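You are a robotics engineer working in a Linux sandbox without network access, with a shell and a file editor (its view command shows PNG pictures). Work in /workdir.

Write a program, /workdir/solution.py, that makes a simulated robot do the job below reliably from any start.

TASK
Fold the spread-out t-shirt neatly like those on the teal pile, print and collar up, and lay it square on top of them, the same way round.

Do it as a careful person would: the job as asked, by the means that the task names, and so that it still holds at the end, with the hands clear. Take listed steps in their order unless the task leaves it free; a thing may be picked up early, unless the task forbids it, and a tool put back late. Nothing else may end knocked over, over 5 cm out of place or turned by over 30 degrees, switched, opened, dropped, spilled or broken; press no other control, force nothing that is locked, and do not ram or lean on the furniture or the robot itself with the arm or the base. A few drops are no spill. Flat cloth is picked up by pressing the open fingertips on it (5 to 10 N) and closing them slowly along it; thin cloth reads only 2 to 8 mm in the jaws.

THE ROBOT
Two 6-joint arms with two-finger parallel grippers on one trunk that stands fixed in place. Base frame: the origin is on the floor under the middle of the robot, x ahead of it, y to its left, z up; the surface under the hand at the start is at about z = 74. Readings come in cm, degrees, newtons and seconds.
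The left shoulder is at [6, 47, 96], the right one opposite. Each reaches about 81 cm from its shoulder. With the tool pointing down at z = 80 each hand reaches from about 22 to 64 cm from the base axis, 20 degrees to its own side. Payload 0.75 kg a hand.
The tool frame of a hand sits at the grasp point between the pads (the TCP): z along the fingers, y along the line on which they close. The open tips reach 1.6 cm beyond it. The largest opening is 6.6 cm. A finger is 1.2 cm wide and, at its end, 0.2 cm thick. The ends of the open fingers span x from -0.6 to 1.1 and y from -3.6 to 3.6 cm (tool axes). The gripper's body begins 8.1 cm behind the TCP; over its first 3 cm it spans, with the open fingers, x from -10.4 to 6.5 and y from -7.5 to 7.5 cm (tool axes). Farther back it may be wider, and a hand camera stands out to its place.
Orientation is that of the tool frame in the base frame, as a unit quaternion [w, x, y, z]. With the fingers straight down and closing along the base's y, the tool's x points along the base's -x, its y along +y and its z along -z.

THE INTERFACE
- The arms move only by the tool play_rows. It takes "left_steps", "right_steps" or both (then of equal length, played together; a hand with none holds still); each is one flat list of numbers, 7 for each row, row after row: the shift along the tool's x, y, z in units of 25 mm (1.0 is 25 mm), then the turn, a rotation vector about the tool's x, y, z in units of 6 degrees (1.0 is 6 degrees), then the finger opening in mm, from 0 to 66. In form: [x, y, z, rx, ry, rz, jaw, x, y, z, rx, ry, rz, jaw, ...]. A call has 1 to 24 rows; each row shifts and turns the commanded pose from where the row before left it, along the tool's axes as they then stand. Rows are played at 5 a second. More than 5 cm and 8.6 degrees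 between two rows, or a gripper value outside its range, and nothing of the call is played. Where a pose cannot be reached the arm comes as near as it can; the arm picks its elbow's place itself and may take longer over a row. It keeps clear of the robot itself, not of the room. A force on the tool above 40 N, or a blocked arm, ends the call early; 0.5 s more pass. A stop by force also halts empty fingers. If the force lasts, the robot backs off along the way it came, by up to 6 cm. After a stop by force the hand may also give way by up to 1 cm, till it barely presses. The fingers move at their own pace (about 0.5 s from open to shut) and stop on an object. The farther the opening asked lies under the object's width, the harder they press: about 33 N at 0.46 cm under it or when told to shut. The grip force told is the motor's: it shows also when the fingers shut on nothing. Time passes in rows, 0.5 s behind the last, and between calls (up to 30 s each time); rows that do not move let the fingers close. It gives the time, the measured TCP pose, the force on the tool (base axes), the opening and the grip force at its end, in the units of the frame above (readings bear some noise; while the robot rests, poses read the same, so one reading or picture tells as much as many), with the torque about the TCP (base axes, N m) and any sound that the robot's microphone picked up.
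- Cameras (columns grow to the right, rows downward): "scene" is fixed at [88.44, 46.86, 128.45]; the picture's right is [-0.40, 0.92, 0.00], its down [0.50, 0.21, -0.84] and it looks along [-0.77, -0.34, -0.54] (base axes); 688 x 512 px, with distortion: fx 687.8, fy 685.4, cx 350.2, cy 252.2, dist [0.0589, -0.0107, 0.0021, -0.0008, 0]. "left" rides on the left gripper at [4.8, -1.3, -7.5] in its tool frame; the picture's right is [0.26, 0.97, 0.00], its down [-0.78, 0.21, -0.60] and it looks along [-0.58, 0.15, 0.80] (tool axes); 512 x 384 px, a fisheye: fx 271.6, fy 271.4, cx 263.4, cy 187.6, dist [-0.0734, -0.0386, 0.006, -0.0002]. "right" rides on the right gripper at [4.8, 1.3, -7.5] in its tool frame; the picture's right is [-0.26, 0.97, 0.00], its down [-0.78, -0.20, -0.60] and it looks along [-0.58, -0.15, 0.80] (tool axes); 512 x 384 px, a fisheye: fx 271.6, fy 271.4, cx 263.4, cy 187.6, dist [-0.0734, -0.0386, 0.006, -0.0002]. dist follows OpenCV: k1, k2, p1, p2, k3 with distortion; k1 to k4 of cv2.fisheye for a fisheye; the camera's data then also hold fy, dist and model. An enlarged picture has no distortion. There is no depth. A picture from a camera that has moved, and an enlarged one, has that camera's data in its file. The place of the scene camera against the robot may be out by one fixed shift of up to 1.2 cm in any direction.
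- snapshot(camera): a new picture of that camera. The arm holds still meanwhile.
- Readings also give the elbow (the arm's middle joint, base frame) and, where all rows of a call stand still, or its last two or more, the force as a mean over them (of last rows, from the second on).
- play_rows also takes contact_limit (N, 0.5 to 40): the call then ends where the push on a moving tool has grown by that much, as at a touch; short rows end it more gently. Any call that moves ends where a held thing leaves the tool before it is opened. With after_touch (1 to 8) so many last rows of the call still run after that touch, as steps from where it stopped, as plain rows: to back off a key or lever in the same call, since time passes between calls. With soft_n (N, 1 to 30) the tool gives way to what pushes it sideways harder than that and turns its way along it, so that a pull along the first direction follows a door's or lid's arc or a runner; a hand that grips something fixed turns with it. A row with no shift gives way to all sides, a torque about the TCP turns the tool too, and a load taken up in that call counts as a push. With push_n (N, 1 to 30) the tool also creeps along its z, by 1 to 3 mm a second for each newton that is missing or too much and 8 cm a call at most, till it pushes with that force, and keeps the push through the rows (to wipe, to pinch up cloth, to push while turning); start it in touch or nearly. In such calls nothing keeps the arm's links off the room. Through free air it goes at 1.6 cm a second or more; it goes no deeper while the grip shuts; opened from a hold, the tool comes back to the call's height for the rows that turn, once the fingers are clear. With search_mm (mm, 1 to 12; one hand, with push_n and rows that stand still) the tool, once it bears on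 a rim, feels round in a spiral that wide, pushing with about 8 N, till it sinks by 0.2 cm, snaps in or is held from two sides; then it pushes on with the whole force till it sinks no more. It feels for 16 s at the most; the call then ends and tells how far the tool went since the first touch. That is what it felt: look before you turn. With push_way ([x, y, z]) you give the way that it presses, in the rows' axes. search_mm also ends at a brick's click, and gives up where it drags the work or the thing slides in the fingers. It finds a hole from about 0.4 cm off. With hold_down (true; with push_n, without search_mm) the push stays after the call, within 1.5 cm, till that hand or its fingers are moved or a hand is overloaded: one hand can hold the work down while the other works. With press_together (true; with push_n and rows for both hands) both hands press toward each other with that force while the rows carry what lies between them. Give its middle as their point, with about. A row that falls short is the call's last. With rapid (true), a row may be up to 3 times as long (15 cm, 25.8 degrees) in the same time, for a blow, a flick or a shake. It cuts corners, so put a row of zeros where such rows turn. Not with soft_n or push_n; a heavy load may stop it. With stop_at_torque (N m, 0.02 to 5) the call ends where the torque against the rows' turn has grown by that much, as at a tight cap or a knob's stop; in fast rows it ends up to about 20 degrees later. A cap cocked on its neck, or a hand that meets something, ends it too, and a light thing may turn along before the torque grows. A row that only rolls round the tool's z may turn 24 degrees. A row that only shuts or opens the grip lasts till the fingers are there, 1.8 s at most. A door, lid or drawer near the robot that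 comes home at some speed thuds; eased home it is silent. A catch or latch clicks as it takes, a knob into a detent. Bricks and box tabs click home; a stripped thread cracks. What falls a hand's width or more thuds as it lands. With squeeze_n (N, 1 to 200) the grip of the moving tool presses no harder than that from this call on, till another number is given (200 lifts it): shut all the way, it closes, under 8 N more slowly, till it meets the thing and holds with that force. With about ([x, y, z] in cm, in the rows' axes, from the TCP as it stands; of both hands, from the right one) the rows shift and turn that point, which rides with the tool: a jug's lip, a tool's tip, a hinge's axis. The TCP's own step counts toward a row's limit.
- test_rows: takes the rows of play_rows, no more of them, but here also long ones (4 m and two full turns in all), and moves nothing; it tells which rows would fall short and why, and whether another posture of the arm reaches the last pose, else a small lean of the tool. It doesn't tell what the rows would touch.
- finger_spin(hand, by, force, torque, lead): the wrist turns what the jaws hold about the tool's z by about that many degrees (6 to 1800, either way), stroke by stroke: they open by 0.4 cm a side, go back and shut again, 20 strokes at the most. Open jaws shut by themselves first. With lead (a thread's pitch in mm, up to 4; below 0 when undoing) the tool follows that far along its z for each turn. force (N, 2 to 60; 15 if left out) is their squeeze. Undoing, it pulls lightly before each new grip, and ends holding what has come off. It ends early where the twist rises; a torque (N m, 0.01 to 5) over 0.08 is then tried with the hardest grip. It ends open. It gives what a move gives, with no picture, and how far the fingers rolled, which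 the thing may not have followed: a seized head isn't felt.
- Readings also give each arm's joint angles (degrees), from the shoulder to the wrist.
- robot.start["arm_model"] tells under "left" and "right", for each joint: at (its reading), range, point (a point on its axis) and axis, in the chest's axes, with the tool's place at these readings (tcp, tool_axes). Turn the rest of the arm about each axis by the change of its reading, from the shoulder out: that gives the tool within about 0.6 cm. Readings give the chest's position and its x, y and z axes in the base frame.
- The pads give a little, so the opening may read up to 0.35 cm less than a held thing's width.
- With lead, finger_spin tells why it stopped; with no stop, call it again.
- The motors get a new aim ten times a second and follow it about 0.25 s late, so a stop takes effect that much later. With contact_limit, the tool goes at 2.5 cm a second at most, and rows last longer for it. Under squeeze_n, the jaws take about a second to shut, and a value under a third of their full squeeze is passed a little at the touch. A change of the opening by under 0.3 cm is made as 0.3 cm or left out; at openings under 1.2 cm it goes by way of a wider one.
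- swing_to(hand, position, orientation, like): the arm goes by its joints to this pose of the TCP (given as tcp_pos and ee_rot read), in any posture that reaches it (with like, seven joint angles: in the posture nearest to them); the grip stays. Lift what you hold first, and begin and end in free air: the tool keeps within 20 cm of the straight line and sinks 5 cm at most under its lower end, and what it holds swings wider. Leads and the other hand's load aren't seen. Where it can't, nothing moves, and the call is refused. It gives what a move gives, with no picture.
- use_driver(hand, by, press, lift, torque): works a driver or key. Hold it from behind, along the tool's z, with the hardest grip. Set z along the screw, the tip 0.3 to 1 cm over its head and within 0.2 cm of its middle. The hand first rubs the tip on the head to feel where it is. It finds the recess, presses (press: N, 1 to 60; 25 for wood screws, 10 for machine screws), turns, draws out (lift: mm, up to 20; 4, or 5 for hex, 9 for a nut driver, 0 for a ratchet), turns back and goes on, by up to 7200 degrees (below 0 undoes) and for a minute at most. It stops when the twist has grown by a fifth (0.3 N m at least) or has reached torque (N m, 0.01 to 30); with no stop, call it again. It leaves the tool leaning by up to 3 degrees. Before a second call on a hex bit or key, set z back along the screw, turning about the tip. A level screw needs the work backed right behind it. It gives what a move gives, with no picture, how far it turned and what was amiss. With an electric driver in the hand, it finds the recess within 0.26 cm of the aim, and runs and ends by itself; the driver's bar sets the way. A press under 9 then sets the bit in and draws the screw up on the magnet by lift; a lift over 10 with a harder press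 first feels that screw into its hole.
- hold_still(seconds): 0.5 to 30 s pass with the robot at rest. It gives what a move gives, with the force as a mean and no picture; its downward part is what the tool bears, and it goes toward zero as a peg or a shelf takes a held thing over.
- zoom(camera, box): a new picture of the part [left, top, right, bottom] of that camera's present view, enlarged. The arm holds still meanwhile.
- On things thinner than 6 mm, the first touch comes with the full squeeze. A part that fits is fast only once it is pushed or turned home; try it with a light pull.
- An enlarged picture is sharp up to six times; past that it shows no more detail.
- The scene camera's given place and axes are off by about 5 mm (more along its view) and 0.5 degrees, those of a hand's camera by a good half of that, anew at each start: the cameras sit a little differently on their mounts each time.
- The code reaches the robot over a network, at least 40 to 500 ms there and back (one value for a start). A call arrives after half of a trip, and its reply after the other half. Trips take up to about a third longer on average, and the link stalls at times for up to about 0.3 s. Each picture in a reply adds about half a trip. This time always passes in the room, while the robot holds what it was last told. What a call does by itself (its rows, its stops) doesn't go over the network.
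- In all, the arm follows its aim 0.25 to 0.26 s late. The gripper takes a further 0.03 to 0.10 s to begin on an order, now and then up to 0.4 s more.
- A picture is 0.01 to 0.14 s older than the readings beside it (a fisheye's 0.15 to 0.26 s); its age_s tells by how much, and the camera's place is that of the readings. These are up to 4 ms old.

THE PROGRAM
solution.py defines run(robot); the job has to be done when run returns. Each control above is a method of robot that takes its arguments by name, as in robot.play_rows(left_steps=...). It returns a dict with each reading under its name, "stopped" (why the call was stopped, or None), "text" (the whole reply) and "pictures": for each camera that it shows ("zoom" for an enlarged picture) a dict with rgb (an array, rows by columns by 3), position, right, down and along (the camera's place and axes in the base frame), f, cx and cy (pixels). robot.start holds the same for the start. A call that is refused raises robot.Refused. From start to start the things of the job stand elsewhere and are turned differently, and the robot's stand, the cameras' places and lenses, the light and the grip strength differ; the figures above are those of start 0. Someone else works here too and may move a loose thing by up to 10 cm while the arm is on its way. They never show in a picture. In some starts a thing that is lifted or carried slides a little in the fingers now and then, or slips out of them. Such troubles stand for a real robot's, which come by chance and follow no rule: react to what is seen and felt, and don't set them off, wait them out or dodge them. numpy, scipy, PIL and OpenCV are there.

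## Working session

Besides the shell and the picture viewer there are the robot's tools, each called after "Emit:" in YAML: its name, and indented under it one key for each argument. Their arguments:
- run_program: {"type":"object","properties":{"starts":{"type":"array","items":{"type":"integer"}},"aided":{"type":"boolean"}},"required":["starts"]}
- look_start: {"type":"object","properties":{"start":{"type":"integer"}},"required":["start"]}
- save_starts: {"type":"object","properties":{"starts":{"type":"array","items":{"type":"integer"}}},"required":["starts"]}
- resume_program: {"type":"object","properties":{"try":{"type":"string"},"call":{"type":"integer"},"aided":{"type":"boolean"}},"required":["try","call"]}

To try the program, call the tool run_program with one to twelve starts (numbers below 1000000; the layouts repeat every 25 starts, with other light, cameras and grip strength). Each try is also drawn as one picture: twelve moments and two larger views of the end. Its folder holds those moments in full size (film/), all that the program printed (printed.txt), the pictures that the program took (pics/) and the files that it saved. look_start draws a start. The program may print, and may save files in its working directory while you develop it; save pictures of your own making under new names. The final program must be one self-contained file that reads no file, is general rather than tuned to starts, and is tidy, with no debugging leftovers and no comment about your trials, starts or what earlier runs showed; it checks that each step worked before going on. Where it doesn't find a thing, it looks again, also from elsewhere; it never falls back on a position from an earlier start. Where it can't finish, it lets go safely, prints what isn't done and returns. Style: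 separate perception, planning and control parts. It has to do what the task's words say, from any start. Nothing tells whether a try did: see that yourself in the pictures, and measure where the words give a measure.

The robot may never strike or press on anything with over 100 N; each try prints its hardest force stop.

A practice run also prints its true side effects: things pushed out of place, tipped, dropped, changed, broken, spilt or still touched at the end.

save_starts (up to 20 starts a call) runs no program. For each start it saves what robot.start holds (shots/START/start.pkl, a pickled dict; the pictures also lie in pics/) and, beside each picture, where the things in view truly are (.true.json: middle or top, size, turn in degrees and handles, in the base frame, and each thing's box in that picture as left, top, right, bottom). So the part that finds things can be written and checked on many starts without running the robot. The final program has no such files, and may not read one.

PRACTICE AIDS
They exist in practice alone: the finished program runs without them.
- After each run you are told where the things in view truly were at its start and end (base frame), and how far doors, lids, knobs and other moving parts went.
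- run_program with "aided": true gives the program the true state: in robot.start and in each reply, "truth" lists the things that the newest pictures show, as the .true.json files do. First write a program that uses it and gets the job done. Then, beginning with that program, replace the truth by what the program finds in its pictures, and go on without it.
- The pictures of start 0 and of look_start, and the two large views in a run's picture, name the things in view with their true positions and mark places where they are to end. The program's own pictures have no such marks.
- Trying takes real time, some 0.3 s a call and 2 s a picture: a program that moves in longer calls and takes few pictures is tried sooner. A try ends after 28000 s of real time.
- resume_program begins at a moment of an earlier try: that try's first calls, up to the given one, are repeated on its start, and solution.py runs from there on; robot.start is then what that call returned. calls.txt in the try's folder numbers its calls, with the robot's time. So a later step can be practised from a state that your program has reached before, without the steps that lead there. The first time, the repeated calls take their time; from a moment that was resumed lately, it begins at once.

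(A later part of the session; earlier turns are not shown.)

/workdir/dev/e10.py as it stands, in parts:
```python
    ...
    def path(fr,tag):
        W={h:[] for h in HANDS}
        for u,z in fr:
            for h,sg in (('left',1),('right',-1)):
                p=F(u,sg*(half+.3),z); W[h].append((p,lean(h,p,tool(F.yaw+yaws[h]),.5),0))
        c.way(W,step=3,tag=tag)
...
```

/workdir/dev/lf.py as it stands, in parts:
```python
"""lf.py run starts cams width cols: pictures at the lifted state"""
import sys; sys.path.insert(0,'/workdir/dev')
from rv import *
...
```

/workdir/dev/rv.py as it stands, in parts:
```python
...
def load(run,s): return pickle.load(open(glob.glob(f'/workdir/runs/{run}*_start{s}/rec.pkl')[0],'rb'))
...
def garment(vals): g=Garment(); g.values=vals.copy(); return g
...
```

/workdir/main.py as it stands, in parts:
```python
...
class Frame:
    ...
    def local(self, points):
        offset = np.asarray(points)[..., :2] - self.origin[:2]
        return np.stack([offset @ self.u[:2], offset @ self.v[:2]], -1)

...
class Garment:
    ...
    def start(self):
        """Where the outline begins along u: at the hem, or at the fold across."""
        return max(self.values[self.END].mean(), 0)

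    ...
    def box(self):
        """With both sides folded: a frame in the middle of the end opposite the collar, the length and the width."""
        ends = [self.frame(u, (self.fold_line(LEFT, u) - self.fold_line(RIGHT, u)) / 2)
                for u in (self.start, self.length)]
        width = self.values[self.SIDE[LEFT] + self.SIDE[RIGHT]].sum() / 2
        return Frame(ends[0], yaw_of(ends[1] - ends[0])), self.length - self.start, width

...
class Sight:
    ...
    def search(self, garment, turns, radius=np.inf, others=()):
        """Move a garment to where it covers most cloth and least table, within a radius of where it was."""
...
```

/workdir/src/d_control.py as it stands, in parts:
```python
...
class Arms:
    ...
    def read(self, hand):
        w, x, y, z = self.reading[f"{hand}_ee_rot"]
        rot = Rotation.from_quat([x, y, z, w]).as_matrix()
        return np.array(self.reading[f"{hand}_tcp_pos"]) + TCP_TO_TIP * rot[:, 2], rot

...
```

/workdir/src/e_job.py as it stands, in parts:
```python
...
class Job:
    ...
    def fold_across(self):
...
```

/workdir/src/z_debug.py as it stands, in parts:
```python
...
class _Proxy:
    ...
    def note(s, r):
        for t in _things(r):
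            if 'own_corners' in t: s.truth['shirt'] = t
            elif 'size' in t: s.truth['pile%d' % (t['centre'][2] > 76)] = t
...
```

View /workdir/pics/s.png

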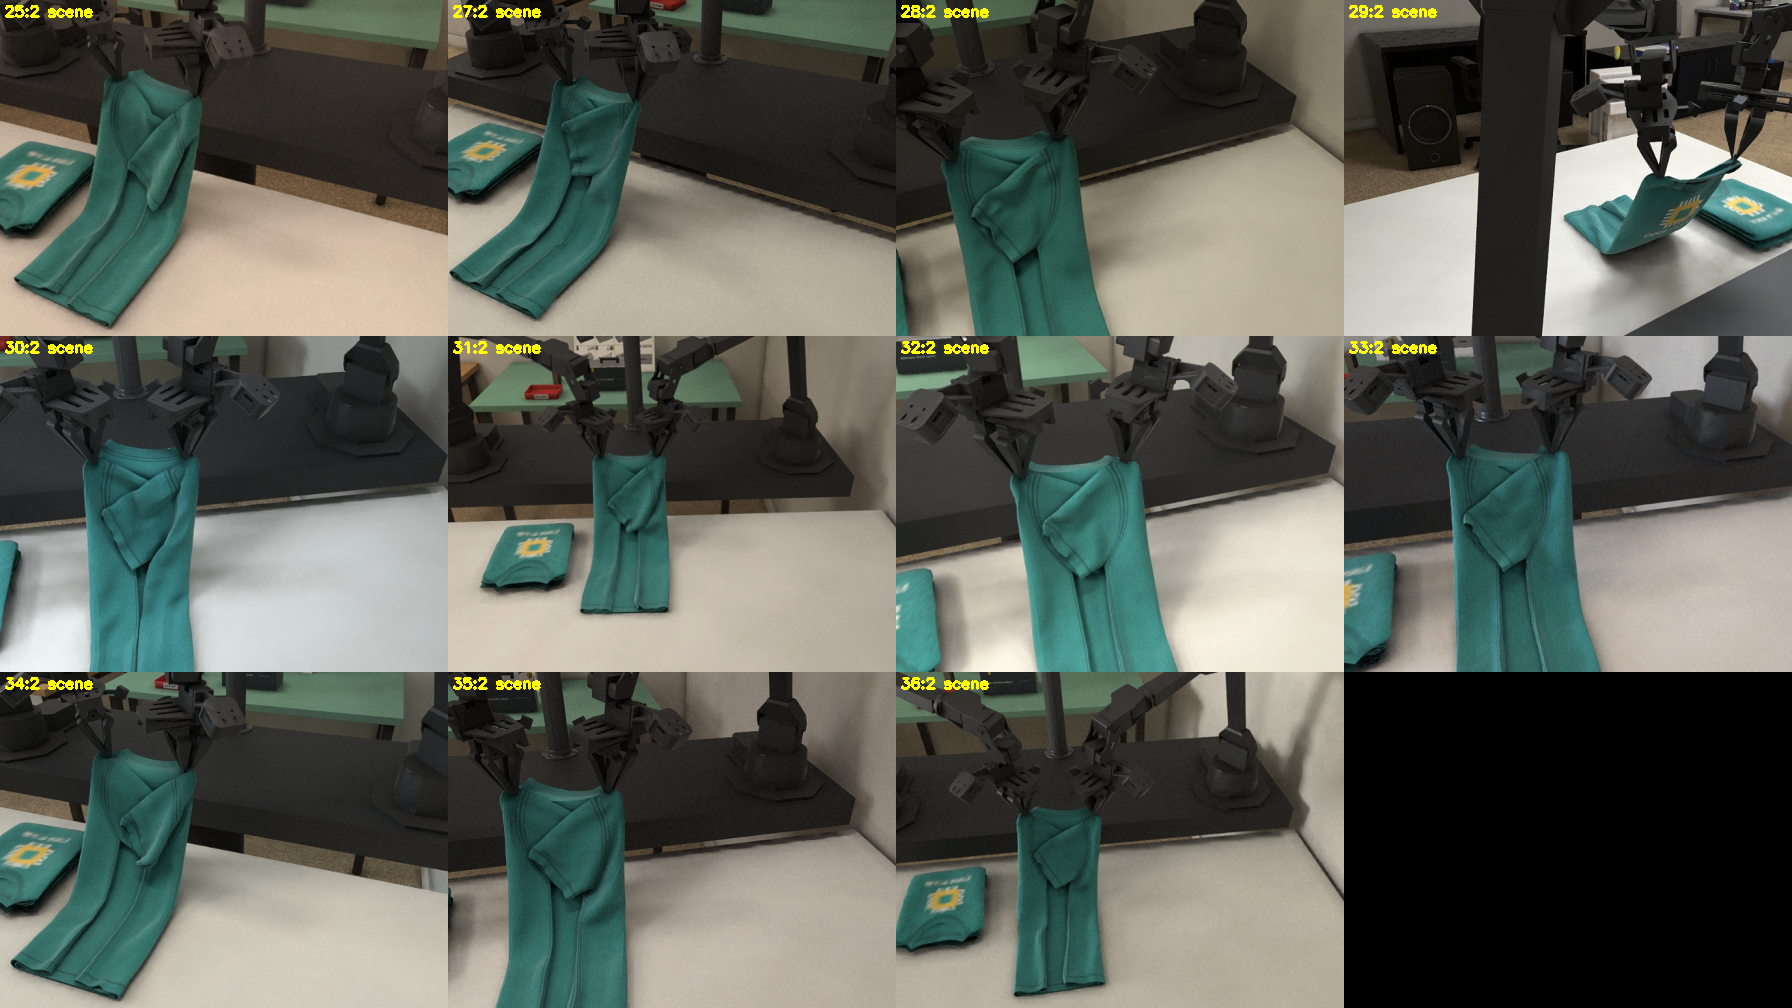

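```bash
cd /workdir; cat > dev/t12.py <<'E'
import sys,re; sys.path.insert(0,'/workdir/dev')
from rv import *
np.set_printoptions(linewidth=220,suppress=True,precision=1)
for run in sys.argv[1].split(','):
  for f in sorted(glob.glob(f'/workdir/runs/{run}_start*/rec.pkl'),key=lambda f:int(re.search(r'start(\d+)',f)[1])):
    st,rec=pickle.load(open(f,'rb')); S=rec['states']; tags=[x[0] for x in S]
    if 'lifted' not in tags: continue
    l=len(tags)-1-tags[::-1].index('lifted')
    if l+1>=len(S) or 'shirt' not in S[l][5]: continue
    g=garment(S[l-1][2]); b,L,W=g.box(); C0=np.array(S[l-1][5]['shirt']['own_corners']); C1=np.array(S[l][5]['shirt']['own_corners']); C2=np.array(S[l+1][5]['shirt']['own_corners'])
    p=garment(S[l+1][2]); pb=p.box()[0]
    txt=open(f.replace('rec.pkl','log.txt')).read()
    m=re.findall(r'carry<fold_across.*\n +l p=\[(.*?)\].*op=(\S+).*\n +r p=\[(.*?)\].*op=(\S+)',txt)[-2]
    lh,rh=np.array(m[0].split(),float),np.array(m[2].split(),float); mid=(lh+rh)/2
    print(run,re.search(r'start(\d+)',f)[1].rjust(3),'folds',g.values[5:9],f'W {W:.1f} strip R v {b.local(C0[3])[1]:4.1f} z {C0[3,2]:.1f} L v {b.local(C0[2])[1]:4.1f}| lifted R',(C1[3]-mid),'L',(C1[2]-mid),f'span {np.linalg.norm(lh-rh):.1f} op {m[1]} {m[3]}| pack R',pb.local(C2[3]),'L',pb.local(C2[2]))
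E
python3 dev/t12.py 019,020,021
```

```text
019   0 folds [8.1 7.8 8.1 8.2] W 16.1 strip R v  6.4 z 76.5 L v -7.5| lifted R [ 4.2 -5.  -5.5] L [ 3.1  7.3 -5.9] span 13.6 op 0.32 0.38| pack R [12.4 -1.9] L [13.7  6.2]
019   1 folds [7.3 7.6 9.  7. ] W 15.4 strip R v  7.7 z 76.3 L v -5.9| lifted R [ 5.6 -6.3 -5.2] L [ 4.8  6.8 -5.2] span 12.2 op 0.24 0.42| pack R [11.4  0.3] L [13.4  7.7]
019   2 folds [8.2 7.1 9.1 8.6] W 16.5 strip R v  6.9 z 76.2 L v -7.5| lifted R [ 4.4 -5.8 -6.2] L [ 4.2  7.  -7.2] span 12.1 op 0.26 0.39| pack R [9.7 0.4] L [11.3  6.7]
019   3 folds [7.7 7.9 8.5 7.6] W 15.9 strip R v  6.7 z 76.0 L v -6.5| lifted R [ 5.6 -6.1 -5.5] L [ 3.   6.5 -6.2] span 12.0 op 0.33 0.41| pack R [10.7  0.9] L [13.7  6.7]
019   5 folds [8.6 7.2 7.8 7.8] W 15.7 strip R v  7.7 z 76.3 L v -5.9| lifted R [ 5.6 -6.3 -5.6] L [ 4.4  6.  -4.9] span 13.0 op 0.31 0.31| pack R [13.4 -3.4] L [13.7  7.5]
019   6 folds [10.5  9.   6.8  7.2] W 16.8 strip R v  7.2 z 76.1 L v -5.9| lifted R [ 4.4 -5.7 -4.9] L [ 3.1  5.4 -6.3] span 12.6 op 0.38 0.41| pack R [10.5 -1.4] L [13.4  5.3]
019   8 folds [8.4 7.8 8.1 7.1] W 15.7 strip R v  7.8 z 76.2 L v -6.0| lifted R [ 5.1 -6.9 -6.4] L [ 5.   6.3 -6.7] span 12.6 op 0.24 0.34| pack R [11.1 -2.3] L [13.5  6.9]
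019   9 folds [9.2 7.5 7.6 6.6] W 15.5 strip R v  8.1 z 76.4 L v -5.5| lifted R [ 6.9 -7.2 -6. ] L [ 5.5  5.6 -6. ] span 11.8 op 0.36 0.33| pack R [12.8 -4.9] L [13.2  7.5]
019  10 folds [ 9.2 10.   8.   7.2] W 17.2 strip R v  6.8 z 75.6 L v -3.7| lifted R [ 4.1 -5.6 -5.5] L [ 2.8  3.9 -6.4] span 13.4 op 0.23 0.39| pack R [12.7  4. ] L [14.   3.8]
019  11 folds [8.7 7.5 7.6 7.5] W 15.6 strip R v  7.9 z 76.3 L v -6.8| lifted R [ 5.6 -7.7 -5.8] L [ 3.6  5.9 -6.4] span 11.3 op 0.28 0.34| pack R [13.9  1.8] L [12.3  7.3]
020   0 folds [10.5  9.   7.9  7.9] W 17.7 strip R v  4.6 z 76.0 L v -5.8| lifted R [ 4.1 -4.1 -7.9] L [ 3.6  5.3 -6.3] span 14.4 op 0.24 0.38| pack R [14.5 -0.2] L [14.8  4.1]
020   1 folds [9.9 9.1 8.2 8.2] W 17.7 strip R v  4.7 z 76.1 L v -6.0| lifted R [ 4.6 -5.1 -6.8] L [ 3.3  4.9 -5.5] span 16.1 op 0.23 0.42| pack R [13.1  4.2] L [16.4  3.8]
020   2 folds [9.6 8.1 9.1 8.8] W 17.8 strip R v  5.3 z 76.0 L v -6.3| lifted R [ 3.3 -4.6 -5.5] L [ 2.3  5.3 -7.1] span 14.6 op 0.31 0.39| pack R [12.8  0.8] L [13.2  4.3]
020   3 folds [ 8.5 10.2  9.   7.9] W 17.9 strip R v  5.5 z 75.6 L v -4.9| lifted R [ 4.1 -4.1 -7.9] L [ 2.5  3.9 -3.9] span 16.9 op 0.18 0.41| pack R [10.   1.5] L [17.4  2.5]
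020   4 folds [ 8.1  7.5  9.2 10.4] W 17.6 strip R v  4.4 z 75.9 L v -6.5| lifted R [ 3.  -3.2 -5.9] L [ 2.6  6.8 -5.3] span 15.3 op 0.4 0.47| pack R [16.2  3.9] L [13.3  5.6]
020   5 folds [10.1  8.2  8.5  8.8] W 17.8 strip R v  6.0 z 75.5 L v -5.9| lifted R [ 4.4 -5.2 -6.1] L [ 2.9  5.3 -6.2] span 15.7 op 0.23 0.21| pack R [14.7 -0.9] L [14.8  3.4]
020   6 folds [9.1 8.9 9.2 9.4] W 18.3 strip R v  4.8 z 76.0 L v -5.0| lifted R [ 3.7 -3.8 -7.6] L [ 1.8  4.6 -6.3] span 16.0 op 0.24 0.38| pack R [15.7  7.5] L [15.6  3.3]
020   7 folds [8.2 7.8 9.  9.5] W 17.3 strip R v  5.1 z 76.3 L v -6.7| lifted R [ 4.7 -3.1 -4.2] L [ 2.9  6.1 -4.5] span 16.0 op 0.29 0.32| pack R [14.4 -1.6] L [16.   4.9]
020   8 folds [8.9 9.1 9.  8.4] W 17.7 strip R v  5.3 z 76.1 L v -5.9| lifted R [ 5.  -5.1 -7.8] L [ 3.   5.  -6.7] span 15.2 op 0.24 0.41| pack R [11.   1.7] L [16.   3.1]
020   9 folds [9.9 8.7 7.4 8.3] W 17.1 strip R v  3.5 z 76.3 L v -6.3| lifted R [  7.3  -0.4 -10.8] L [ 4.  6. -5.] span 15.5 op 0.23 0.3| pack R [15.3  0.3] L [17.4  4.2]
020  10 folds [10.1  9.2  7.8  8.7] W 17.9 strip R v  4.4 z 76.1 L v -4.9| lifted R [ 4.4 -4.8 -8. ] L [ 2.9  3.8 -6.6] span 15.5 op 0.18 0.39| pack R [11.7  2.1] L [15.   2.3]
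020  11 folds [9.8 8.6 7.9 8.8] W 17.5 strip R v  4.8 z 76.4 L v -5.8| lifted R [  5.5  -3.5 -10.6] L [ 2.9  4.2 -6.8] span 16.2 op 0.22 0.34| pack R [10.1  2.5] L [14.8  4.1]
021  25 folds [9.7 9.  7.8 8.1] W 17.3 strip R v  5.5 z 75.9 L v -4.0| lifted R [  5.9  -2.9 -11.2] L [ 2.9  4.1 -5.4] span 15.2 op 0.2 0.35| pack R [12.  -1.1] L [17.  3.]
021  27 folds [7.4 7.5 9.9 9.4] W 17.1 strip R v  5.6 z 76.1 L v -7.4| lifted R [ 4.4 -4.6 -4.9] L [ 3.6  6.1 -5.6] span 14.9 op 0.27 0.35| pack R [15.3 -2.1] L [14.9  5.8]
021  28 folds [7.9 9.3 8.3 7.5] W 16.5 strip R v  6.5 z 76.5 L v -5.9| lifted R [ 4.1 -5.5 -5.6] L [ 2.9  5.4 -5.2] span 14.9 op 0.29 0.42| pack R [12.6 -0.8] L [15.6  4.5]
021  29 folds [7.2 8.3 9.1 9.7] W 17.2 strip R v  5.2 z 75.6 L v -7.0| lifted R [ 2.9 -4.  -6. ] L [ 2.2  6.6 -5.9] span 16.2 op 0.33 0.38| pack R [17.2  5.6] L [13.6  4.9]
021  30 folds [6.8 8.6 5.7 7.3] W 14.2 strip R v  4.9 z 75.9 L v -5.0| lifted R [ 3.1 -5.8 -5.7] L [ 2.1  4.8 -6.5] span 14.3 op 0.37 0.39| pack R [10.7  1.4] L [13.4  5.1]
021  31 folds [10.3  9.8  8.1  6.1] W 17.2 strip R v  5.9 z 76.1 L v -5.7| lifted R [ 4.6 -4.7 -8.6] L [ 3.9  5.5 -6.9] span 13.8 op 0.25 0.32| pack R [11.9  0.1] L [13.9  4.8]
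021  32 folds [8.3 8.  8.6 8.9] W 17.0 strip R v  5.9 z 76.2 L v -6.5| lifted R [ 3.9 -5.  -5.7] L [ 2.8  5.9 -4.9] span 14.9 op 0.38 0.45| pack R [15.6 -2.7] L [14.6  4.9]
021  33 folds [10.3  8.6  8.2  7.5] W 17.3 strip R v  7.5 z 76.2 L v -6.1| lifted R [ 5.1 -6.7 -5.8] L [ 3.1  5.6 -5.8] span 14.1 op 0.31 0.38| pack R [10.9  1.1] L [14.5  4.7]
021  34 folds [8.9 8.1 8.9 8.9] W 17.4 strip R v  3.8 z 76.3 L v -6.3| lifted R [ 5.3 -2.5 -7.8] L [ 3.5  5.2 -5.4] span 15.3 op 0.33 0.42| pack R [15.6 12.1] L [16.8  2.5]
021  35 folds [8.4 8.2 9.  8.3] W 16.9 strip R v  7.0 z 76.0 L v -6.0| lifted R [ 3.8 -5.7 -7. ] L [ 3.   5.  -5.3] span 14.8 op 0.26 0.44| pack R [14.4 -2.9] L [16.9  3.5]
021  36 folds [9.1 8.1 8.5 8.9] W 17.3 strip R v  6.8 z 75.6 L v -5.8| lifted R [ 3.5 -5.8 -6.2] L [ 1.4  4.3 -7.5] span 15.5 op 0.28 0.38| pack R [7.8 2.2] L [15.6  1.9]
```

```bash
cd /workdir; grep -vE "travel" runs/021_start30/log.txt | grep -vE "op=6\.[56]" | cut -c1-200 | sed -n '28,200p'; python3 dev/rv.py 021 30 1,2,3,4,5,6 0.2 3
```

```text
[33 t=48.6 real=186] press<pinch<grasp rows=3 
    l p=[33.7 36.4 75.2] dp=[-0.2 -0.1  0.3] tilt=3 F=[1. 0. 1.] op=4.03 g=0.0 q=[19, 18, 0, 132, 4, 30, 81]
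    r p=[26.9  5.7 74.9] dp=[ 0.4 -0.3 -0. ] tilt=2 F=[0. 0. 4.] op=4.0 g=0.0 q=[68, 58, 0, 52, 1, 70, 4]
[34 t=52.3 real=255] press<pinch<grasp rows=14 
    l p=[34.2 36.3 74.9] dp=[-0.6  0.   0.7] tilt=3 F=[-4.  1.  7.] op=0.3 g=5.9 q=[19, 20, 0, 130, 4, 31, 80]
    r p=[27.   5.8 74.9] dp=[ 0.1 -0.   0.4] tilt=2 F=[ 0.  2. 10.] op=0.37 g=32.7 q=[68, 58, 0, 52, 1, 70, 3]
[35 t=53.5 real=278] pinch<grasp<fold_side rows=1 
    l p=[34.3 36.3 75.5] dp=[-0.4  0.2 -0.8] tilt=4 F=[-1.  0. -3.] op=0.3 g=5.1 q=[19, 19, 0, 129, 3, 34, 81]
    r p=[27.1  5.1 74.9] dp=[-0.2 -0.5 -1.4] tilt=3 F=[2. 5. 1.] op=0.35 g=32.7 q=[67, 58, 0, 52, 1, 72, 3]
[36 t=56.8 real=345] carry<fold_side<run rows=12 
    l p=[54.9 24.6 77.2] dp=[-0.   0.3 -0.3] tilt=5 F=[-4.  2.  1.] op=0.3 g=5.8 q=[23, 51, 0, 63, 3, 68, 85]
    r p=[33.8  1.5 77.3] dp=[-0.  -0.3 -0.3] tilt=3 F=[1. 1. 1.] op=0.35 g=33.0 q=[60, 54, 0, 54, 1, 73, -4]
[37 t=58.8 real=379] fold_side<run rows=6 
    l p=[60.4 21.1 75.8] dp=[ 0.1  0.2 -0.6] tilt=4 F=[-8.  4.  2.] op=2.51 g=0.5 q=[24, 68, 0, 32, 3, 79, 86]
    r p=[37.4 -0.6 76. ] dp=[ 0.  -0.6 -0.5] tilt=3 F=[-4. -7.  1.] op=2.55 g=0.1 q=[55, 56, 0, 53, 1, 72, -8]
    l p=[ 45.5  32.6 105. ] dp=[ 0.5 -0.4 -0.9] tilt=5 F=[ 5. -2.  1.] op=6.39 g=0.1 q=[18, 14, 0, 71, 3, 97, -59]
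    l p=[ 28.4  21.8 109.2] dp=[ 0.5 -0.2 -0.7] tilt=5 F=[ 3. -3.  0.] op=6.39 g=0.1 q=[47, -1, 0, 83, 3, 100, 49]
STATE observe shots=27 pose=[37.5 -3.4 59. ] size=0.998 h=1.2 folds=[  8.1   7.7  99.   99.  -99.  -99. ] sup=1.00/1.00 miss=-1.9..0.6 pile=[ 33.7 -28.3] 2.2
   TRUE [[-0.6, -16.2], [0.6, 3.1], [33.9, -6.9], [33.7, -24.5], [42.3, 0.3]] top 76.4
   edge -0.2
   edge 0.1
    l p=[52.6 32.6 85.7] dp=[-0.3  0.  -0.4] tilt=5 F=[-4.  1.  0.] op=0.0 g=25.9 q=[16, 34, 0, 77, 3, 71, -21]
    r p=[34.2 -3.2 85.8] dp=[ 0.1 -0.7 -0.4] tilt=3 F=[-3. -5. -0.] op=0.0 g=26.1 q=[57, 40, 0, 65, 1, 77, 4]
[47 t=75.3 real=420] hover<approach<slide_to rows=3 
    l p=[51.3 29.  82. ] dp=[ 0.3 -0.  -0.1] tilt=4 F=[ 0. -0.  2.] op=0.0 g=25.9 q=[20, 36, 0, 81, 3, 64, -17]
    r p=[36.3  0.3 81.6] dp=[ 0.2 -0.7 -0.6] tilt=3 F=[-4. -6.  0.] op=0.0 g=25.4 q=[57, 52, 0, 50, 1, 79, 4]
   agreement 1.00
[51 t=78.2 real=432] press<slide_to<fold_side rows=3 
    l p=[51.3 29.  75.9] dp=[ 0.3 -0.1  0.2] tilt=4 F=[ 0. -1.  2.] op=0.0 g=25.8 q=[20, 42, 0, 83, 3, 56, -17]
    r p=[36.4  0.6 75.7] dp=[ 0.3 -0.4 -0.1] tilt=3 F=[1. 0. 2.] op=0.0 g=26.0 q=[57, 57, 0, 52, 1, 72, 4]
[52 t=83.0 real=486] press<slide_to<fold_side rows=20 
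    l p=[29.4 30.  75.1] dp=[ 0.6 -0.2 -0.2] tilt=3 F=[ 4. -2.  3.] op=0.0 g=26.0 q=[34, 18, 0, 133, 3, 29, 22]
    r p=[28.  -2.7 74.9] dp=[ 1.  -0.5 -0.5] tilt=2 F=[4. 5. 5.] op=0.0 g=26.1 q=[63, 44, 0, 80, 1, 57, -13]
STATE observe shots=36 pose=[30.9 -6.  83.5] size=0.998 h=1.2 folds=[  7.9   8.5  99.   99.  -99.  -99. ] sup=1.00/1.00 miss=-1.9..0.5 pile=[ 33.7 -28.3] 2.2
   TRUE [[-0.3, -16.2], [0.5, 3.3], [34.4, -6.0], [34.2, -24.5], [43.1, 0.7]] top 76.1
   edge 0.1
   edge 0.1
    l p=[59.7 27.1 84.5] dp=[-0.3  0.1 -0.7] tilt=5 F=[-7.  4.  0.] op=4.03 g=0.1 q=[19, 55, 0, 40, 3, 87, 104]
    r p=[44.3 -9.  85.1] dp=[-1.   0.3 -0.1] tilt=3 F=[-4. -4. -0.] op=3.89 g=0.1 q=[44, 44, 0, 59, 2, 79, -44]
[62 t=98.5 real=519] hover<approach<grasp rows=3 
    l p=[58.2 23.3 80.8] dp=[-0.3 -0.  -0.4] tilt=4 F=[-0.  1.  1.] op=4.03 g=0.0 q=[23, 57, 0, 44, 3, 81, 108]
    r p=[46.1 -5.3 81.1] dp=[-0.7  0.3 -0.2] tilt=3 F=[-6. -6.  0.] op=3.89 g=0.1 q=[45, 57, 0, 41, 2, 82, -43]
   agreement 0.99
[66 t=101.4 real=528] press<pinch<grasp rows=3 
    l p=[58.4 23.4 75.4] dp=[-0.1  0.1  0.6] tilt=4 F=[-5.  2. 14.] op=4.07 g=1.2 q=[23, 61, 0, 46, 3, 74, 108]
    r p=[46.3 -5.  75.2] dp=[-0.5  0.6  0.4] tilt=2 F=[1. 2. 1.] op=3.89 g=0.0 q=[45, 62, 0, 43, 2, 75, -43]
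[67 t=105.1 real=578] press<pinch<grasp rows=14 
    l p=[57.9 23.5 75.4] dp=[0.2 0.1 1.4] tilt=4 F=[ 7. -3.  7.] op=0.28 g=6.7 q=[23, 59, 0, 50, 3, 72, 108]
    r p=[45.9 -5.2 74.7] dp=[-0.5  0.9  0.5] tilt=2 F=[6. 7. 8.] op=0.3 g=32.8 q=[46, 61, 0, 46, 1, 73, -43]
[68 t=106.2 real=603] pinch<grasp<fold_side rows=1 
    l p=[57.4 23.7 75.4] dp=[-0.2  0.3 -0.8] tilt=5 F=[ 7. -3.  4.] op=0.28 g=6.9 q=[23, 58, 0, 51, 3, 72, 108]
    r p=[45.3 -6.  74.8] dp=[-0.6 -0.5 -1.5] tilt=4 F=[ 1.  2. -1.] op=0.3 g=33.1 q=[45, 60, 0, 48, 1, 74, -42]
[69 t=109.4 real=675] carry<fold_side<run rows=12 
    l p=[35.3 26.2 78.5] dp=[-0.1  0.2  0.3] tilt=4 F=[ 1. -0.  1.] op=0.28 g=7.4 q=[34, 21, 0, 117, 3, 44, 119]
    r p=[36.4 -5.  77.5] dp=[-0.1 -0.6 -0.7] tilt=3 F=[ 2.  3. -0.] op=0.3 g=33.0 q=[53, 46, 0, 70, 2, 65, -34]
[70 t=111.5 real=724] fold_side<run rows=6 
    l p=[29.  26.8 76.4] dp=[-0.3  0.3 -0.2] tilt=4 F=[ 4. -2. -3.] op=2.46 g=0.1 q=[39, 18, 0, 129, 3, 36, 124]
    r p=[32.2 -4.1 75.9] dp=[-0.3 -0.6 -1.4] tilt=4 F=[ 4.  4. -2.] op=2.51 g=0.1 q=[58, 45, 0, 75, 2, 62, -29]
    l p=[ 43.9  32.9 104.7] dp=[-0.4  0.1 -0.3] tilt=5 F=[-3.  1. -0.] op=6.28 g=0.0 q=[19, 11, 0, 76, 3, 95, -51]
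    r p=[ 39.5 -21.4 103.7] dp=[-0.1 -0.2 -1.3] tilt=5 F=[ 0.  1. -2.] op=6.42 g=0.1 q=[37, 15, 0, 71, 1, 97, -47]
    r p=[ 39.9 -22.1 104.7] dp=[-0.1 -0.1 -1.2] tilt=4 F=[ 0.  0. -3.] op=6.42 g=0.1 q=[36, 15, 0, 69, 1, 99, -48]
    r p=[ 30.2 -14.  109.2] dp=[ 0.2 -0.  -0.8] tilt=4 F=[-1. -1. -2.] op=6.42 g=0.1 q=[53, 13, 0, 63, 2, 106, 29]
STATE observe shots=45 pose=[23.4 -5.3 79.5] size=0.998 h=1.2 folds=[ -0.    0.9  99.   99.  -99.  -99. ] sup=0.82/1.00 miss=-5.7..2.6 pile=[ 33.7 -28.3] 2.2
   TRUE [[0.4, -9.0], [0.4, -4.9], [34.0, -13.7], [34.0, -2.1], [42.6, -7.1]] top 76.3
   edge -8.6
   edge 0.1
    l p=[44.5 28.1 85. ] dp=[-0.6  0.4 -0.2] tilt=5 F=[-2.  1.  1.] op=3.98 g=0.1 q=[25, 24, 0, 95, 3, 63, 106]
    r p=[ 38.2 -10.6  85. ] dp=[-0.3 -0.7 -0.3] tilt=3 F=[-2. -3. -0.] op=3.91 g=0.1 q=[48, 33, 0, 78, 1, 70, -35]
[81 t=130.5 real=760] hover<approach<grasp rows=3 
    l p=[43.7 24.2 81. ] dp=[-0.7  0.5 -0.1] tilt=5 F=[-3.  2.  1.] op=3.98 g=0.0 q=[30, 30, 0, 94, 3, 58, 111]
    r p=[39.  -6.8 80.7] dp=[-0.2 -0.8 -0.5] tilt=3 F=[-4. -4.  1.] op=3.91 g=0.0 q=[50, 43, 0, 68, 1, 70, -33]
   agreement 0.82
[85 t=133.3 real=770] press<pinch<grasp rows=3 
    l p=[44.3 23.8 75.5] dp=[-0.1  0.1  0.7] tilt=4 F=[-1.  1. 10.] op=4.0 g=1.3 q=[30, 37, 0, 95, 3, 50, 111]
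    r p=[39.2 -6.3 75. ] dp=[-0.  -0.3  0.1] tilt=3 F=[1. 1. 2.] op=3.91 g=0.2 q=[50, 49, 0, 69, 1, 62, -33]
[86 t=137.4 real=857] press<pinch<grasp rows=14 
    l p=[43.7 23.9 75.5] dp=[0.1 0.1 1.6] tilt=3 F=[ 4. -2.  7.] op=0.44 g=32.9 q=[30, 36, 0, 96, 3, 49, 112]
    r p=[38.8 -6.  74.8] dp=[ 0.4 -0.4  0.4] tilt=2 F=[5. 5. 6.] op=0.35 g=33.4 q=[51, 49, 0, 69, 1, 62, -32]
[87 t=138.4 real=877] pinch<grasp<fold_side rows=1 
    l p=[43.3 24.  75.6] dp=[-0.3  0.1 -0.6] tilt=4 F=[ 5. -3.  2.] op=0.41 g=33.1 q=[30, 35, 0, 97, 3, 49, 111]
    r p=[37.7 -6.2 75. ] dp=[-0.6 -0.4 -1.3] tilt=3 F=[ 4.  5. -2.] op=0.35 g=32.7 q=[51, 48, 0, 71, 1, 62, -32]
[88 t=141.7 real=919] carry<fold_side<run rows=12 
    l p=[40.3 24.5 77.5] dp=[-0.5  0.2 -0.6] tilt=4 F=[ 2. -3. -1.] op=0.41 g=32.6 q=[31, 29, 0, 104, 3, 49, 112]
    r p=[30.4 -4.4 78.1] dp=[-0.3 -0.  -0. ] tilt=2 F=[1. 1. 0.] op=0.35 g=33.5 q=[59, 39, 0, 81, 1, 60, -24]
[89 t=143.7 real=941] fold_side<run rows=6 
    l p=[34.7 25.8 76.7] dp=[-0.5  0.4 -0.6] tilt=4 F=[ 3. -2. -2.] op=2.53 g=0.1 q=[35, 24, 0, 117, 4, 42, 116]
    r p=[26.4 -4.1 75.7] dp=[-0.6 -0.4 -1.2] tilt=3 F=[ 3.  5. -2.] op=2.55 g=0.0 q=[64, 40, 0, 85, 1, 56, -19]
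    l p=[ 44.6  33.1 105.5] dp=[-0.4  0.1 -0.4] tilt=5 F=[-4.  2. -2.] op=6.37 g=0.0 q=[18, 12, 0, 73, 3, 97, -59]
    l p=[ 44.6  33.1 105.5] dp=[-0.4  0.1 -0.3] tilt=5 F=[-3.  1. -2.] op=6.37 g=0.0 q=[18, 12, 0, 73, 3, 97, -59]
    l p=[ 27.9  22.1 109.4] dp=[-0.1  0.1 -0.5] tilt=5 F=[ 2. -3.  2.] op=6.37 g=0.1 q=[47, -2, 0, 84, 3, 101, 48]
STATE observe shots=54 pose=[26.1 -6.  82.8] size=0.998 h=1.2 folds=[  4.    5.5   8.3  10.3 -99.  -99. ] sup=0.97/1.00 miss=-3.1..0.5 pile=[ 33.7 -28.4] 2.2
   TRUE [[0.7, -2.7], [0.2, -0.7], [34.4, -7.0], [33.9, 2.8], [42.3, -2.6]] top 77.9
    l p=[31.2 38.1 86.4] dp=[-0.3  0.1  0.3] tilt=4 F=[-0.  0.  1.] op=0.0 g=25.7 q=[18, -3, 0, 132, 3, 53, -66]
    r p=[25.7  2.6 85.9] dp=[-0.8 -0.5 -0.2] tilt=3 F=[-3. -6. -1.] op=0.0 g=26.0 q=[68, 42, 0, 60, 2, 79, 60]
[100 t=162.1 real=982] hover<approach<slide_to rows=3 
    l p=[30.8 34.  82.3] dp=[-0.2 -0.1  0.2] tilt=4 F=[ 2. -0.  1.] op=0.0 g=25.5 q=[26, 4, 0, 133, 4, 44, -58]
    r p=[26.5  6.7 81.7] dp=[-0.5 -0.3 -0.5] tilt=3 F=[-4. -8.  1.] op=0.0 g=25.4 q=[68, 56, 0, 43, 2, 82, 60]
   agreement 0.97
[104 t=165.0 real=991] press<slide_to<fold_across rows=3 
    l p=[30.8 34.  76. ] dp=[-0.2 -0.1  0.3] tilt=3 F=[ 1. -0.  2.] op=0.0 g=25.4 q=[26, 15, 0, 135, 3, 31, -58]
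    r p=[26.5  7.  75.9] dp=[-0.5  0.   0.1] tilt=2 F=[-0.  2.  2.] op=0.0 g=26.2 q=[68, 60, 0, 45, 2, 75, 60]
[105 t=171.0 real=1061] press<slide_to<fold_across rows=24 
    l p=[28.9 11.8 75.3] dp=[-0.2  0.5  0.2] tilt=4 F=[-0.  3.  7.] op=0.0 g=26.3 q=[55, 33, 0, 102, 3, 46, 51]
    r p=[54.6  3.  75.6] dp=[-1.8  0.7  0.3] tilt=38 F=[-3.  0.  5.] op=0.0 g=25.6 q=[45, 61, 0, 54, 2, 26, -43]
[106 t=173.1 real=1084] press<slide_to<fold_across rows=6 
    l p=[29.2  0.1 75.5] dp=[0.3 0.  0.3] tilt=4 F=[-1.  5.  7.] op=0.0 g=25.7 q=[62, 48, 0, 71, 3, 61, 75]
    r p=[58.  -1.1 75.4] dp=[ 0.4 -0.3 -0.2] tilt=31 F=[-6. -3.  4.] op=0.0 g=25.2 q=[41, 64, 0, 46, 1, 38, -62]
STATE observe shots=63 pose=[ 71.    2.9 179.2] size=0.998 h=1.2 folds=[  6.8   8.6   5.7   7.3 -99.  -99. ] sup=1.00/1.00 miss=-1.3..1.0 pile=[ 33.7 -28.3] 2.2
   TRUE [[2.5, -0.5], [1.9, 1.3], [36.5, -4.4], [35.6, 5.5], [44.7, 0.1]] top 77.6
    l p=[28.3 13.6 85.3] dp=[-0.2 -0.3 -0.1] tilt=11 F=[ 0. -1.  2.] op=4.0 g=0.0 q=[51, 14, 0, 111, 12, 48, 97]
    r p=[29.1 -8.8 85.6] dp=[ 0.9 -0.5  0.2] tilt=10 F=[-0. -0.  2.] op=3.93 g=0.1 q=[56, 20, 0, 100, 8, 52, 98]
[116 t=189.0 real=1117] hover<approach<grasp rows=3 
    l p=[27.8  9.9 80.8] dp=[-0.6 -0.1 -0.6] tilt=10 F=[-2.  3.  2.] op=4.0 g=0.1 q=[55, 24, 0, 106, 12, 44, 100]
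    r p=[28.7 -5.2 81. ] dp=[ 0.4 -0.9 -0.4] tilt=9 F=[-2. -3. -0.] op=3.93 g=0.1 q=[59, 29, 0, 94, 8, 49, 101]
   agreement 1.00
[120 t=191.9 real=1131] press<pinch<grasp rows=3 
    l p=[28.2  9.4 75.3] dp=[-0.2 -0.6  0.3] tilt=10 F=[-1.  4. 17.] op=4.07 g=1.3 q=[55, 31, 0, 106, 13, 35, 98]
    r p=[29.1 -4.7 75.3] dp=[ 0.8 -0.4  0.2] tilt=9 F=[0. 1. 1.] op=3.93 g=0.0 q=[59, 36, 0, 95, 8, 40, 100]
[121 t=195.6 real=1172] press<pinch<grasp rows=14 
    l p=[28.7  9.4 75.4] dp=[-0.6 -0.7  1. ] tilt=11 F=[-3.  3.  9.] op=0.41 g=5.2 q=[54, 31, 0, 106, 14, 35, 97]
    r p=[29.  -3.8 74.8] dp=[ 0.8 -0.4  0.3] tilt=10 F=[-2. -4.  8.] op=0.41 g=10.5 q=[59, 38, 0, 93, 9, 40, 100]
[122 t=196.6 real=1190] pinch<grasp<fold_across rows=1 
    l p=[29.   9.8 75.7] dp=[-0.2  0.4 -0.7] tilt=10 F=[-2.  1. -1.] op=0.39 g=4.2 q=[54, 31, 0, 105, 13, 38, 98]
    r p=[28.7 -4.3 74.9] dp=[-0.3 -0.6 -1.6] tilt=8 F=[ 0.  1. -1.] op=0.41 g=10.1 q=[59, 38, 0, 93, 8, 42, 101]
[123 t=198.8 real=1218] carry<fold_across<run rows=7 
    l p=[29.4 10.1 95.7] dp=[ 0.2  0.4 -1.6] tilt=10 F=[-1. -1. -2.] op=0.37 g=3.0 q=[53, 13, 0, 90, 9, 72, 103]
    r p=[28.7 -4.2 95.3] dp=[-0.2 -0.2 -2.2] tilt=8 F=[-1.  1. -2.] op=0.39 g=9.7 q=[59, 22, 0, 77, 6, 75, 105]
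   hem spine [42.2  1.8] -4.1 hem x 59.0 TRUE [[56.4, 1.8], [57.0, 0.1]]
[127 t=204.4 real=1280] carry<fold_across<run rows=16 
    l p=[57.5  8.1 77.5] dp=[-0.3  0.5 -0.9] tilt=34 F=[-4.  2.  2.] op=0.37 g=3.5 q=[33, 51, 0, 70, 23, 27, 63]
    r p=[55.9 -6.  77.6] dp=[-0.9  0.  -0.9] tilt=32 F=[-5. -3.  2.] op=0.39 g=9.6 q=[37, 50, 0, 69, 15, 29, 74]
[128 t=206.5 real=1304] fold_across<run rows=6 
    l p=[64.8  7.1 77. ] dp=[ 0.   0.4 -1.3] tilt=35 F=[-6.  4.  1.] op=2.46 g=0.0 q=[30, 68, 0, 37, 19, 42, 67]
    r p=[63.9 -6.7 77.3] dp=[-0.5 -0.1 -1. ] tilt=33 F=[-7. -4.  2.] op=2.48 g=0.0 q=[31, 66, 0, 38, 15, 44, 72]
    l p=[ 45.8  32.8 104.9] dp=[ 0.8 -0.1 -1. ] tilt=5 F=[ 5. -1.  2.] op=6.37 g=0.1 q=[18, 15, 0, 70, 3, 98, -58]
    r p=[ 40.2 -21.7 104.7] dp=[ 0.2  0.2 -1.2] tilt=4 F=[5. 3. 2.] op=6.39 g=0.0 q=[36, 15, 0, 68, 1, 99, -47]
    l p=[ 28.7  21.9 109.1] dp=[ 0.7 -0.1 -0.8] tilt=5 F=[ 2. -2.  0.] op=6.37 g=0.0 q=[46, 0, 0, 83, 3, 101, 49]
    r p=[ 30.  -13.7 108.5] dp=[ 0.   0.2 -1.5] tilt=4 F=[-1. -0. -2.] op=6.39 g=0.0 q=[54, 13, 0, 64, 1, 105, 29]
STATE observe shots=75 pose=[20.2  4.8 -6.3] size=0.998 h=2.8 folds=[ 7.5  7.5  8.7  8.  21.7 22.8] sup=1.00/1.00 miss=-7.4..0.9 pile=[ 33.7 -28.3] 2.1
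   PARCEL at [42.3  1.7] yaw -5.4 L=22.7 W=15.9 out=0.8 print=74
   TRUE [[37.4, 0.7], [38.0, -0.9], [35.6, 4.6], [32.9, 0.9], [44.0, 1.0]] top 78.1
    l p=[44.4 13.2 85.5] dp=[-0.1  0.4 -0.6] tilt=12 F=[-2.  3.  0.] op=5.45 g=0.1 q=[36, 35, 0, 76, 12, 66, 100]
    r p=[42.3 -9.6 86. ] dp=[-0.1 -0.  -0.3] tilt=10 F=[-2. -0.  1.] op=5.5 g=0.0 q=[43, 33, 0, 76, 8, 64, 110]
[138 t=223.9 real=1349] hover<approach<grasp rows=3 
    l p=[44.2  9.3 81.6] dp=[ 0.   0.5 -0.6] tilt=12 F=[-3.  3.  1.] op=5.45 g=0.1 q=[40, 42, 0, 71, 12, 64, 103]
    r p=[42.4 -5.8 81.6] dp=[-0.4 -0.2 -0.7] tilt=10 F=[-4. -3.  1.] op=5.5 g=0.1 q=[45, 43, 0, 68, 8, 63, 113]
   agreement 1.00
[142 t=226.8 real=1376] press<pinch<grasp rows=3 
    l p=[44.6  8.9 76. ] dp=[0.5 0.  0.2] tilt=12 F=[-1.  0.  8.] op=5.45 g=0.1 q=[40, 48, 0, 72, 13, 56, 102]
    r p=[42.7 -5.5 75.6] dp=[-0.   0.  -0.2] tilt=10 F=[0. 0. 2.] op=5.5 g=0.1 q=[45, 48, 0, 70, 9, 54, 112]
[143 t=230.4 real=1415] press<pinch<grasp rows=14 
    l p=[44.7  8.9 75.5] dp=[0.2 0.2 0.3] tilt=12 F=[-4.  3.  7.] op=0.18 g=26.5 q=[40, 49, 0, 71, 13, 56, 101]
    r p=[43.5 -5.2 75.2] dp=[-0.2  0.5 -0.5] tilt=10 F=[-4. -3.  9.] op=0.76 g=19.6 q=[45, 50, 0, 68, 9, 55, 112]
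[144 t=231.4 real=1426] pinch<grasp<lay_on_pile rows=1 
    l p=[44.6  9.1 75.7] dp=[-0.4  0.3 -1.5] tilt=11 F=[-1. -0.  1.] op=0.18 g=26.7 q=[40, 49, 0, 71, 13, 57, 101]
    r p=[43.2 -5.8 75.4] dp=[-0.5 -0.1 -1.8] tilt=10 F=[ 4.  7. -0.] op=0.74 g=19.2 q=[45, 50, 0, 68, 9, 56, 111]
[145 t=233.9 real=1457] carry<lay_on_pile<run rows=8 
    l p=[45.1 -4.  84. ] dp=[-0.2  0.3 -1. ] tilt=17 F=[-4.  5.  0.] op=0.18 g=26.5 q=[49, 59, 0, 35, 10, 71, 120]
    r p=[ 45.5 -19.2  83.3] dp=[-0.3 -0.5 -1.8] tilt=10 F=[ 4.  3. -2.] op=0.71 g=18.5 q=[31, 31, 0, 85, 11, 61, 90]
[146 t=236.0 real=1476] carry<lay_on_pile<run rows=5 
    l p=[ 45.6 -15.3  83.9] dp=[-0.1  0.2 -1.2] tilt=41 F=[-2.  2.  0.] op=0.18 g=26.2 q=[54, 65, 0, 32, 13, 42, 122]
    r p=[ 46.2 -30.1  83.7] dp=[ 0.  -0.3 -1.5] tilt=11 F=[ 4.  2. -1.] op=0.71 g=19.0 q=[17, 25, 0, 96, 13, 59, 75]
[147 t=238.2 real=1494] lay_on_pile<run rows=7 
    l p=[ 33.6 -20.3  83.5] dp=[-0.   0.4 -2.4] tilt=37 F=[-2.  2. -1.] op=0.18 g=27.1 q=[65, 65, 0, 32, 9, 46, 135]
    r p=[ 33.9 -34.9  85.5] dp=[ 0.  -0.3 -0.7] tilt=11 F=[ 4.  1. -1.] op=0.71 g=19.2 q=[16, 1, 0, 127, 14, 51, 71]
[148 t=239.9 real=1510] lay_on_pile<run rows=4 
    l p=[ 28.6 -20.6  82.6] dp=[ 0.6  0.4 -1.4] tilt=35 F=[-3.  8.  0.] op=0.18 g=26.8 q=[66, 65, 0, 31, 20, 52, 131]
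    r p=[ 28.8 -35.   82.8] dp=[ 0.4 -0.3 -0. ] tilt=15 F=[1. 0. 1.] op=0.71 g=18.9 q=[17, 2, 0, 134, 17, 51, 70]
[149 t=241.3 real=1525] lay_on_pile<run rows=3 
    l p=[ 25.  -20.8  80.5] dp=[ 0.6  0.4 -1.2] tilt=33 F=[-3.  7.  2.] op=0.18 g=26.3 q=[69, 67, 0, 31, 21, 53, 133]
    r p=[ 25.  -35.3  80.6] dp=[-0.  -0.4 -0.2] tilt=16 F=[ 3.  1. -2.] op=0.71 g=18.7 q=[19, 2, 0, 141, 19, 46, 70]
[150 t=242.5 real=1539] lay_on_pile<run rows=2 
    l p=[ 24.8 -20.8  80.2] dp=[ 1.4  0.4 -1.4] tilt=33 F=[ 4. -9.  4.] op=0.18 g=27.1 q=[69, 67, 0, 32, 21, 53, 134]
```

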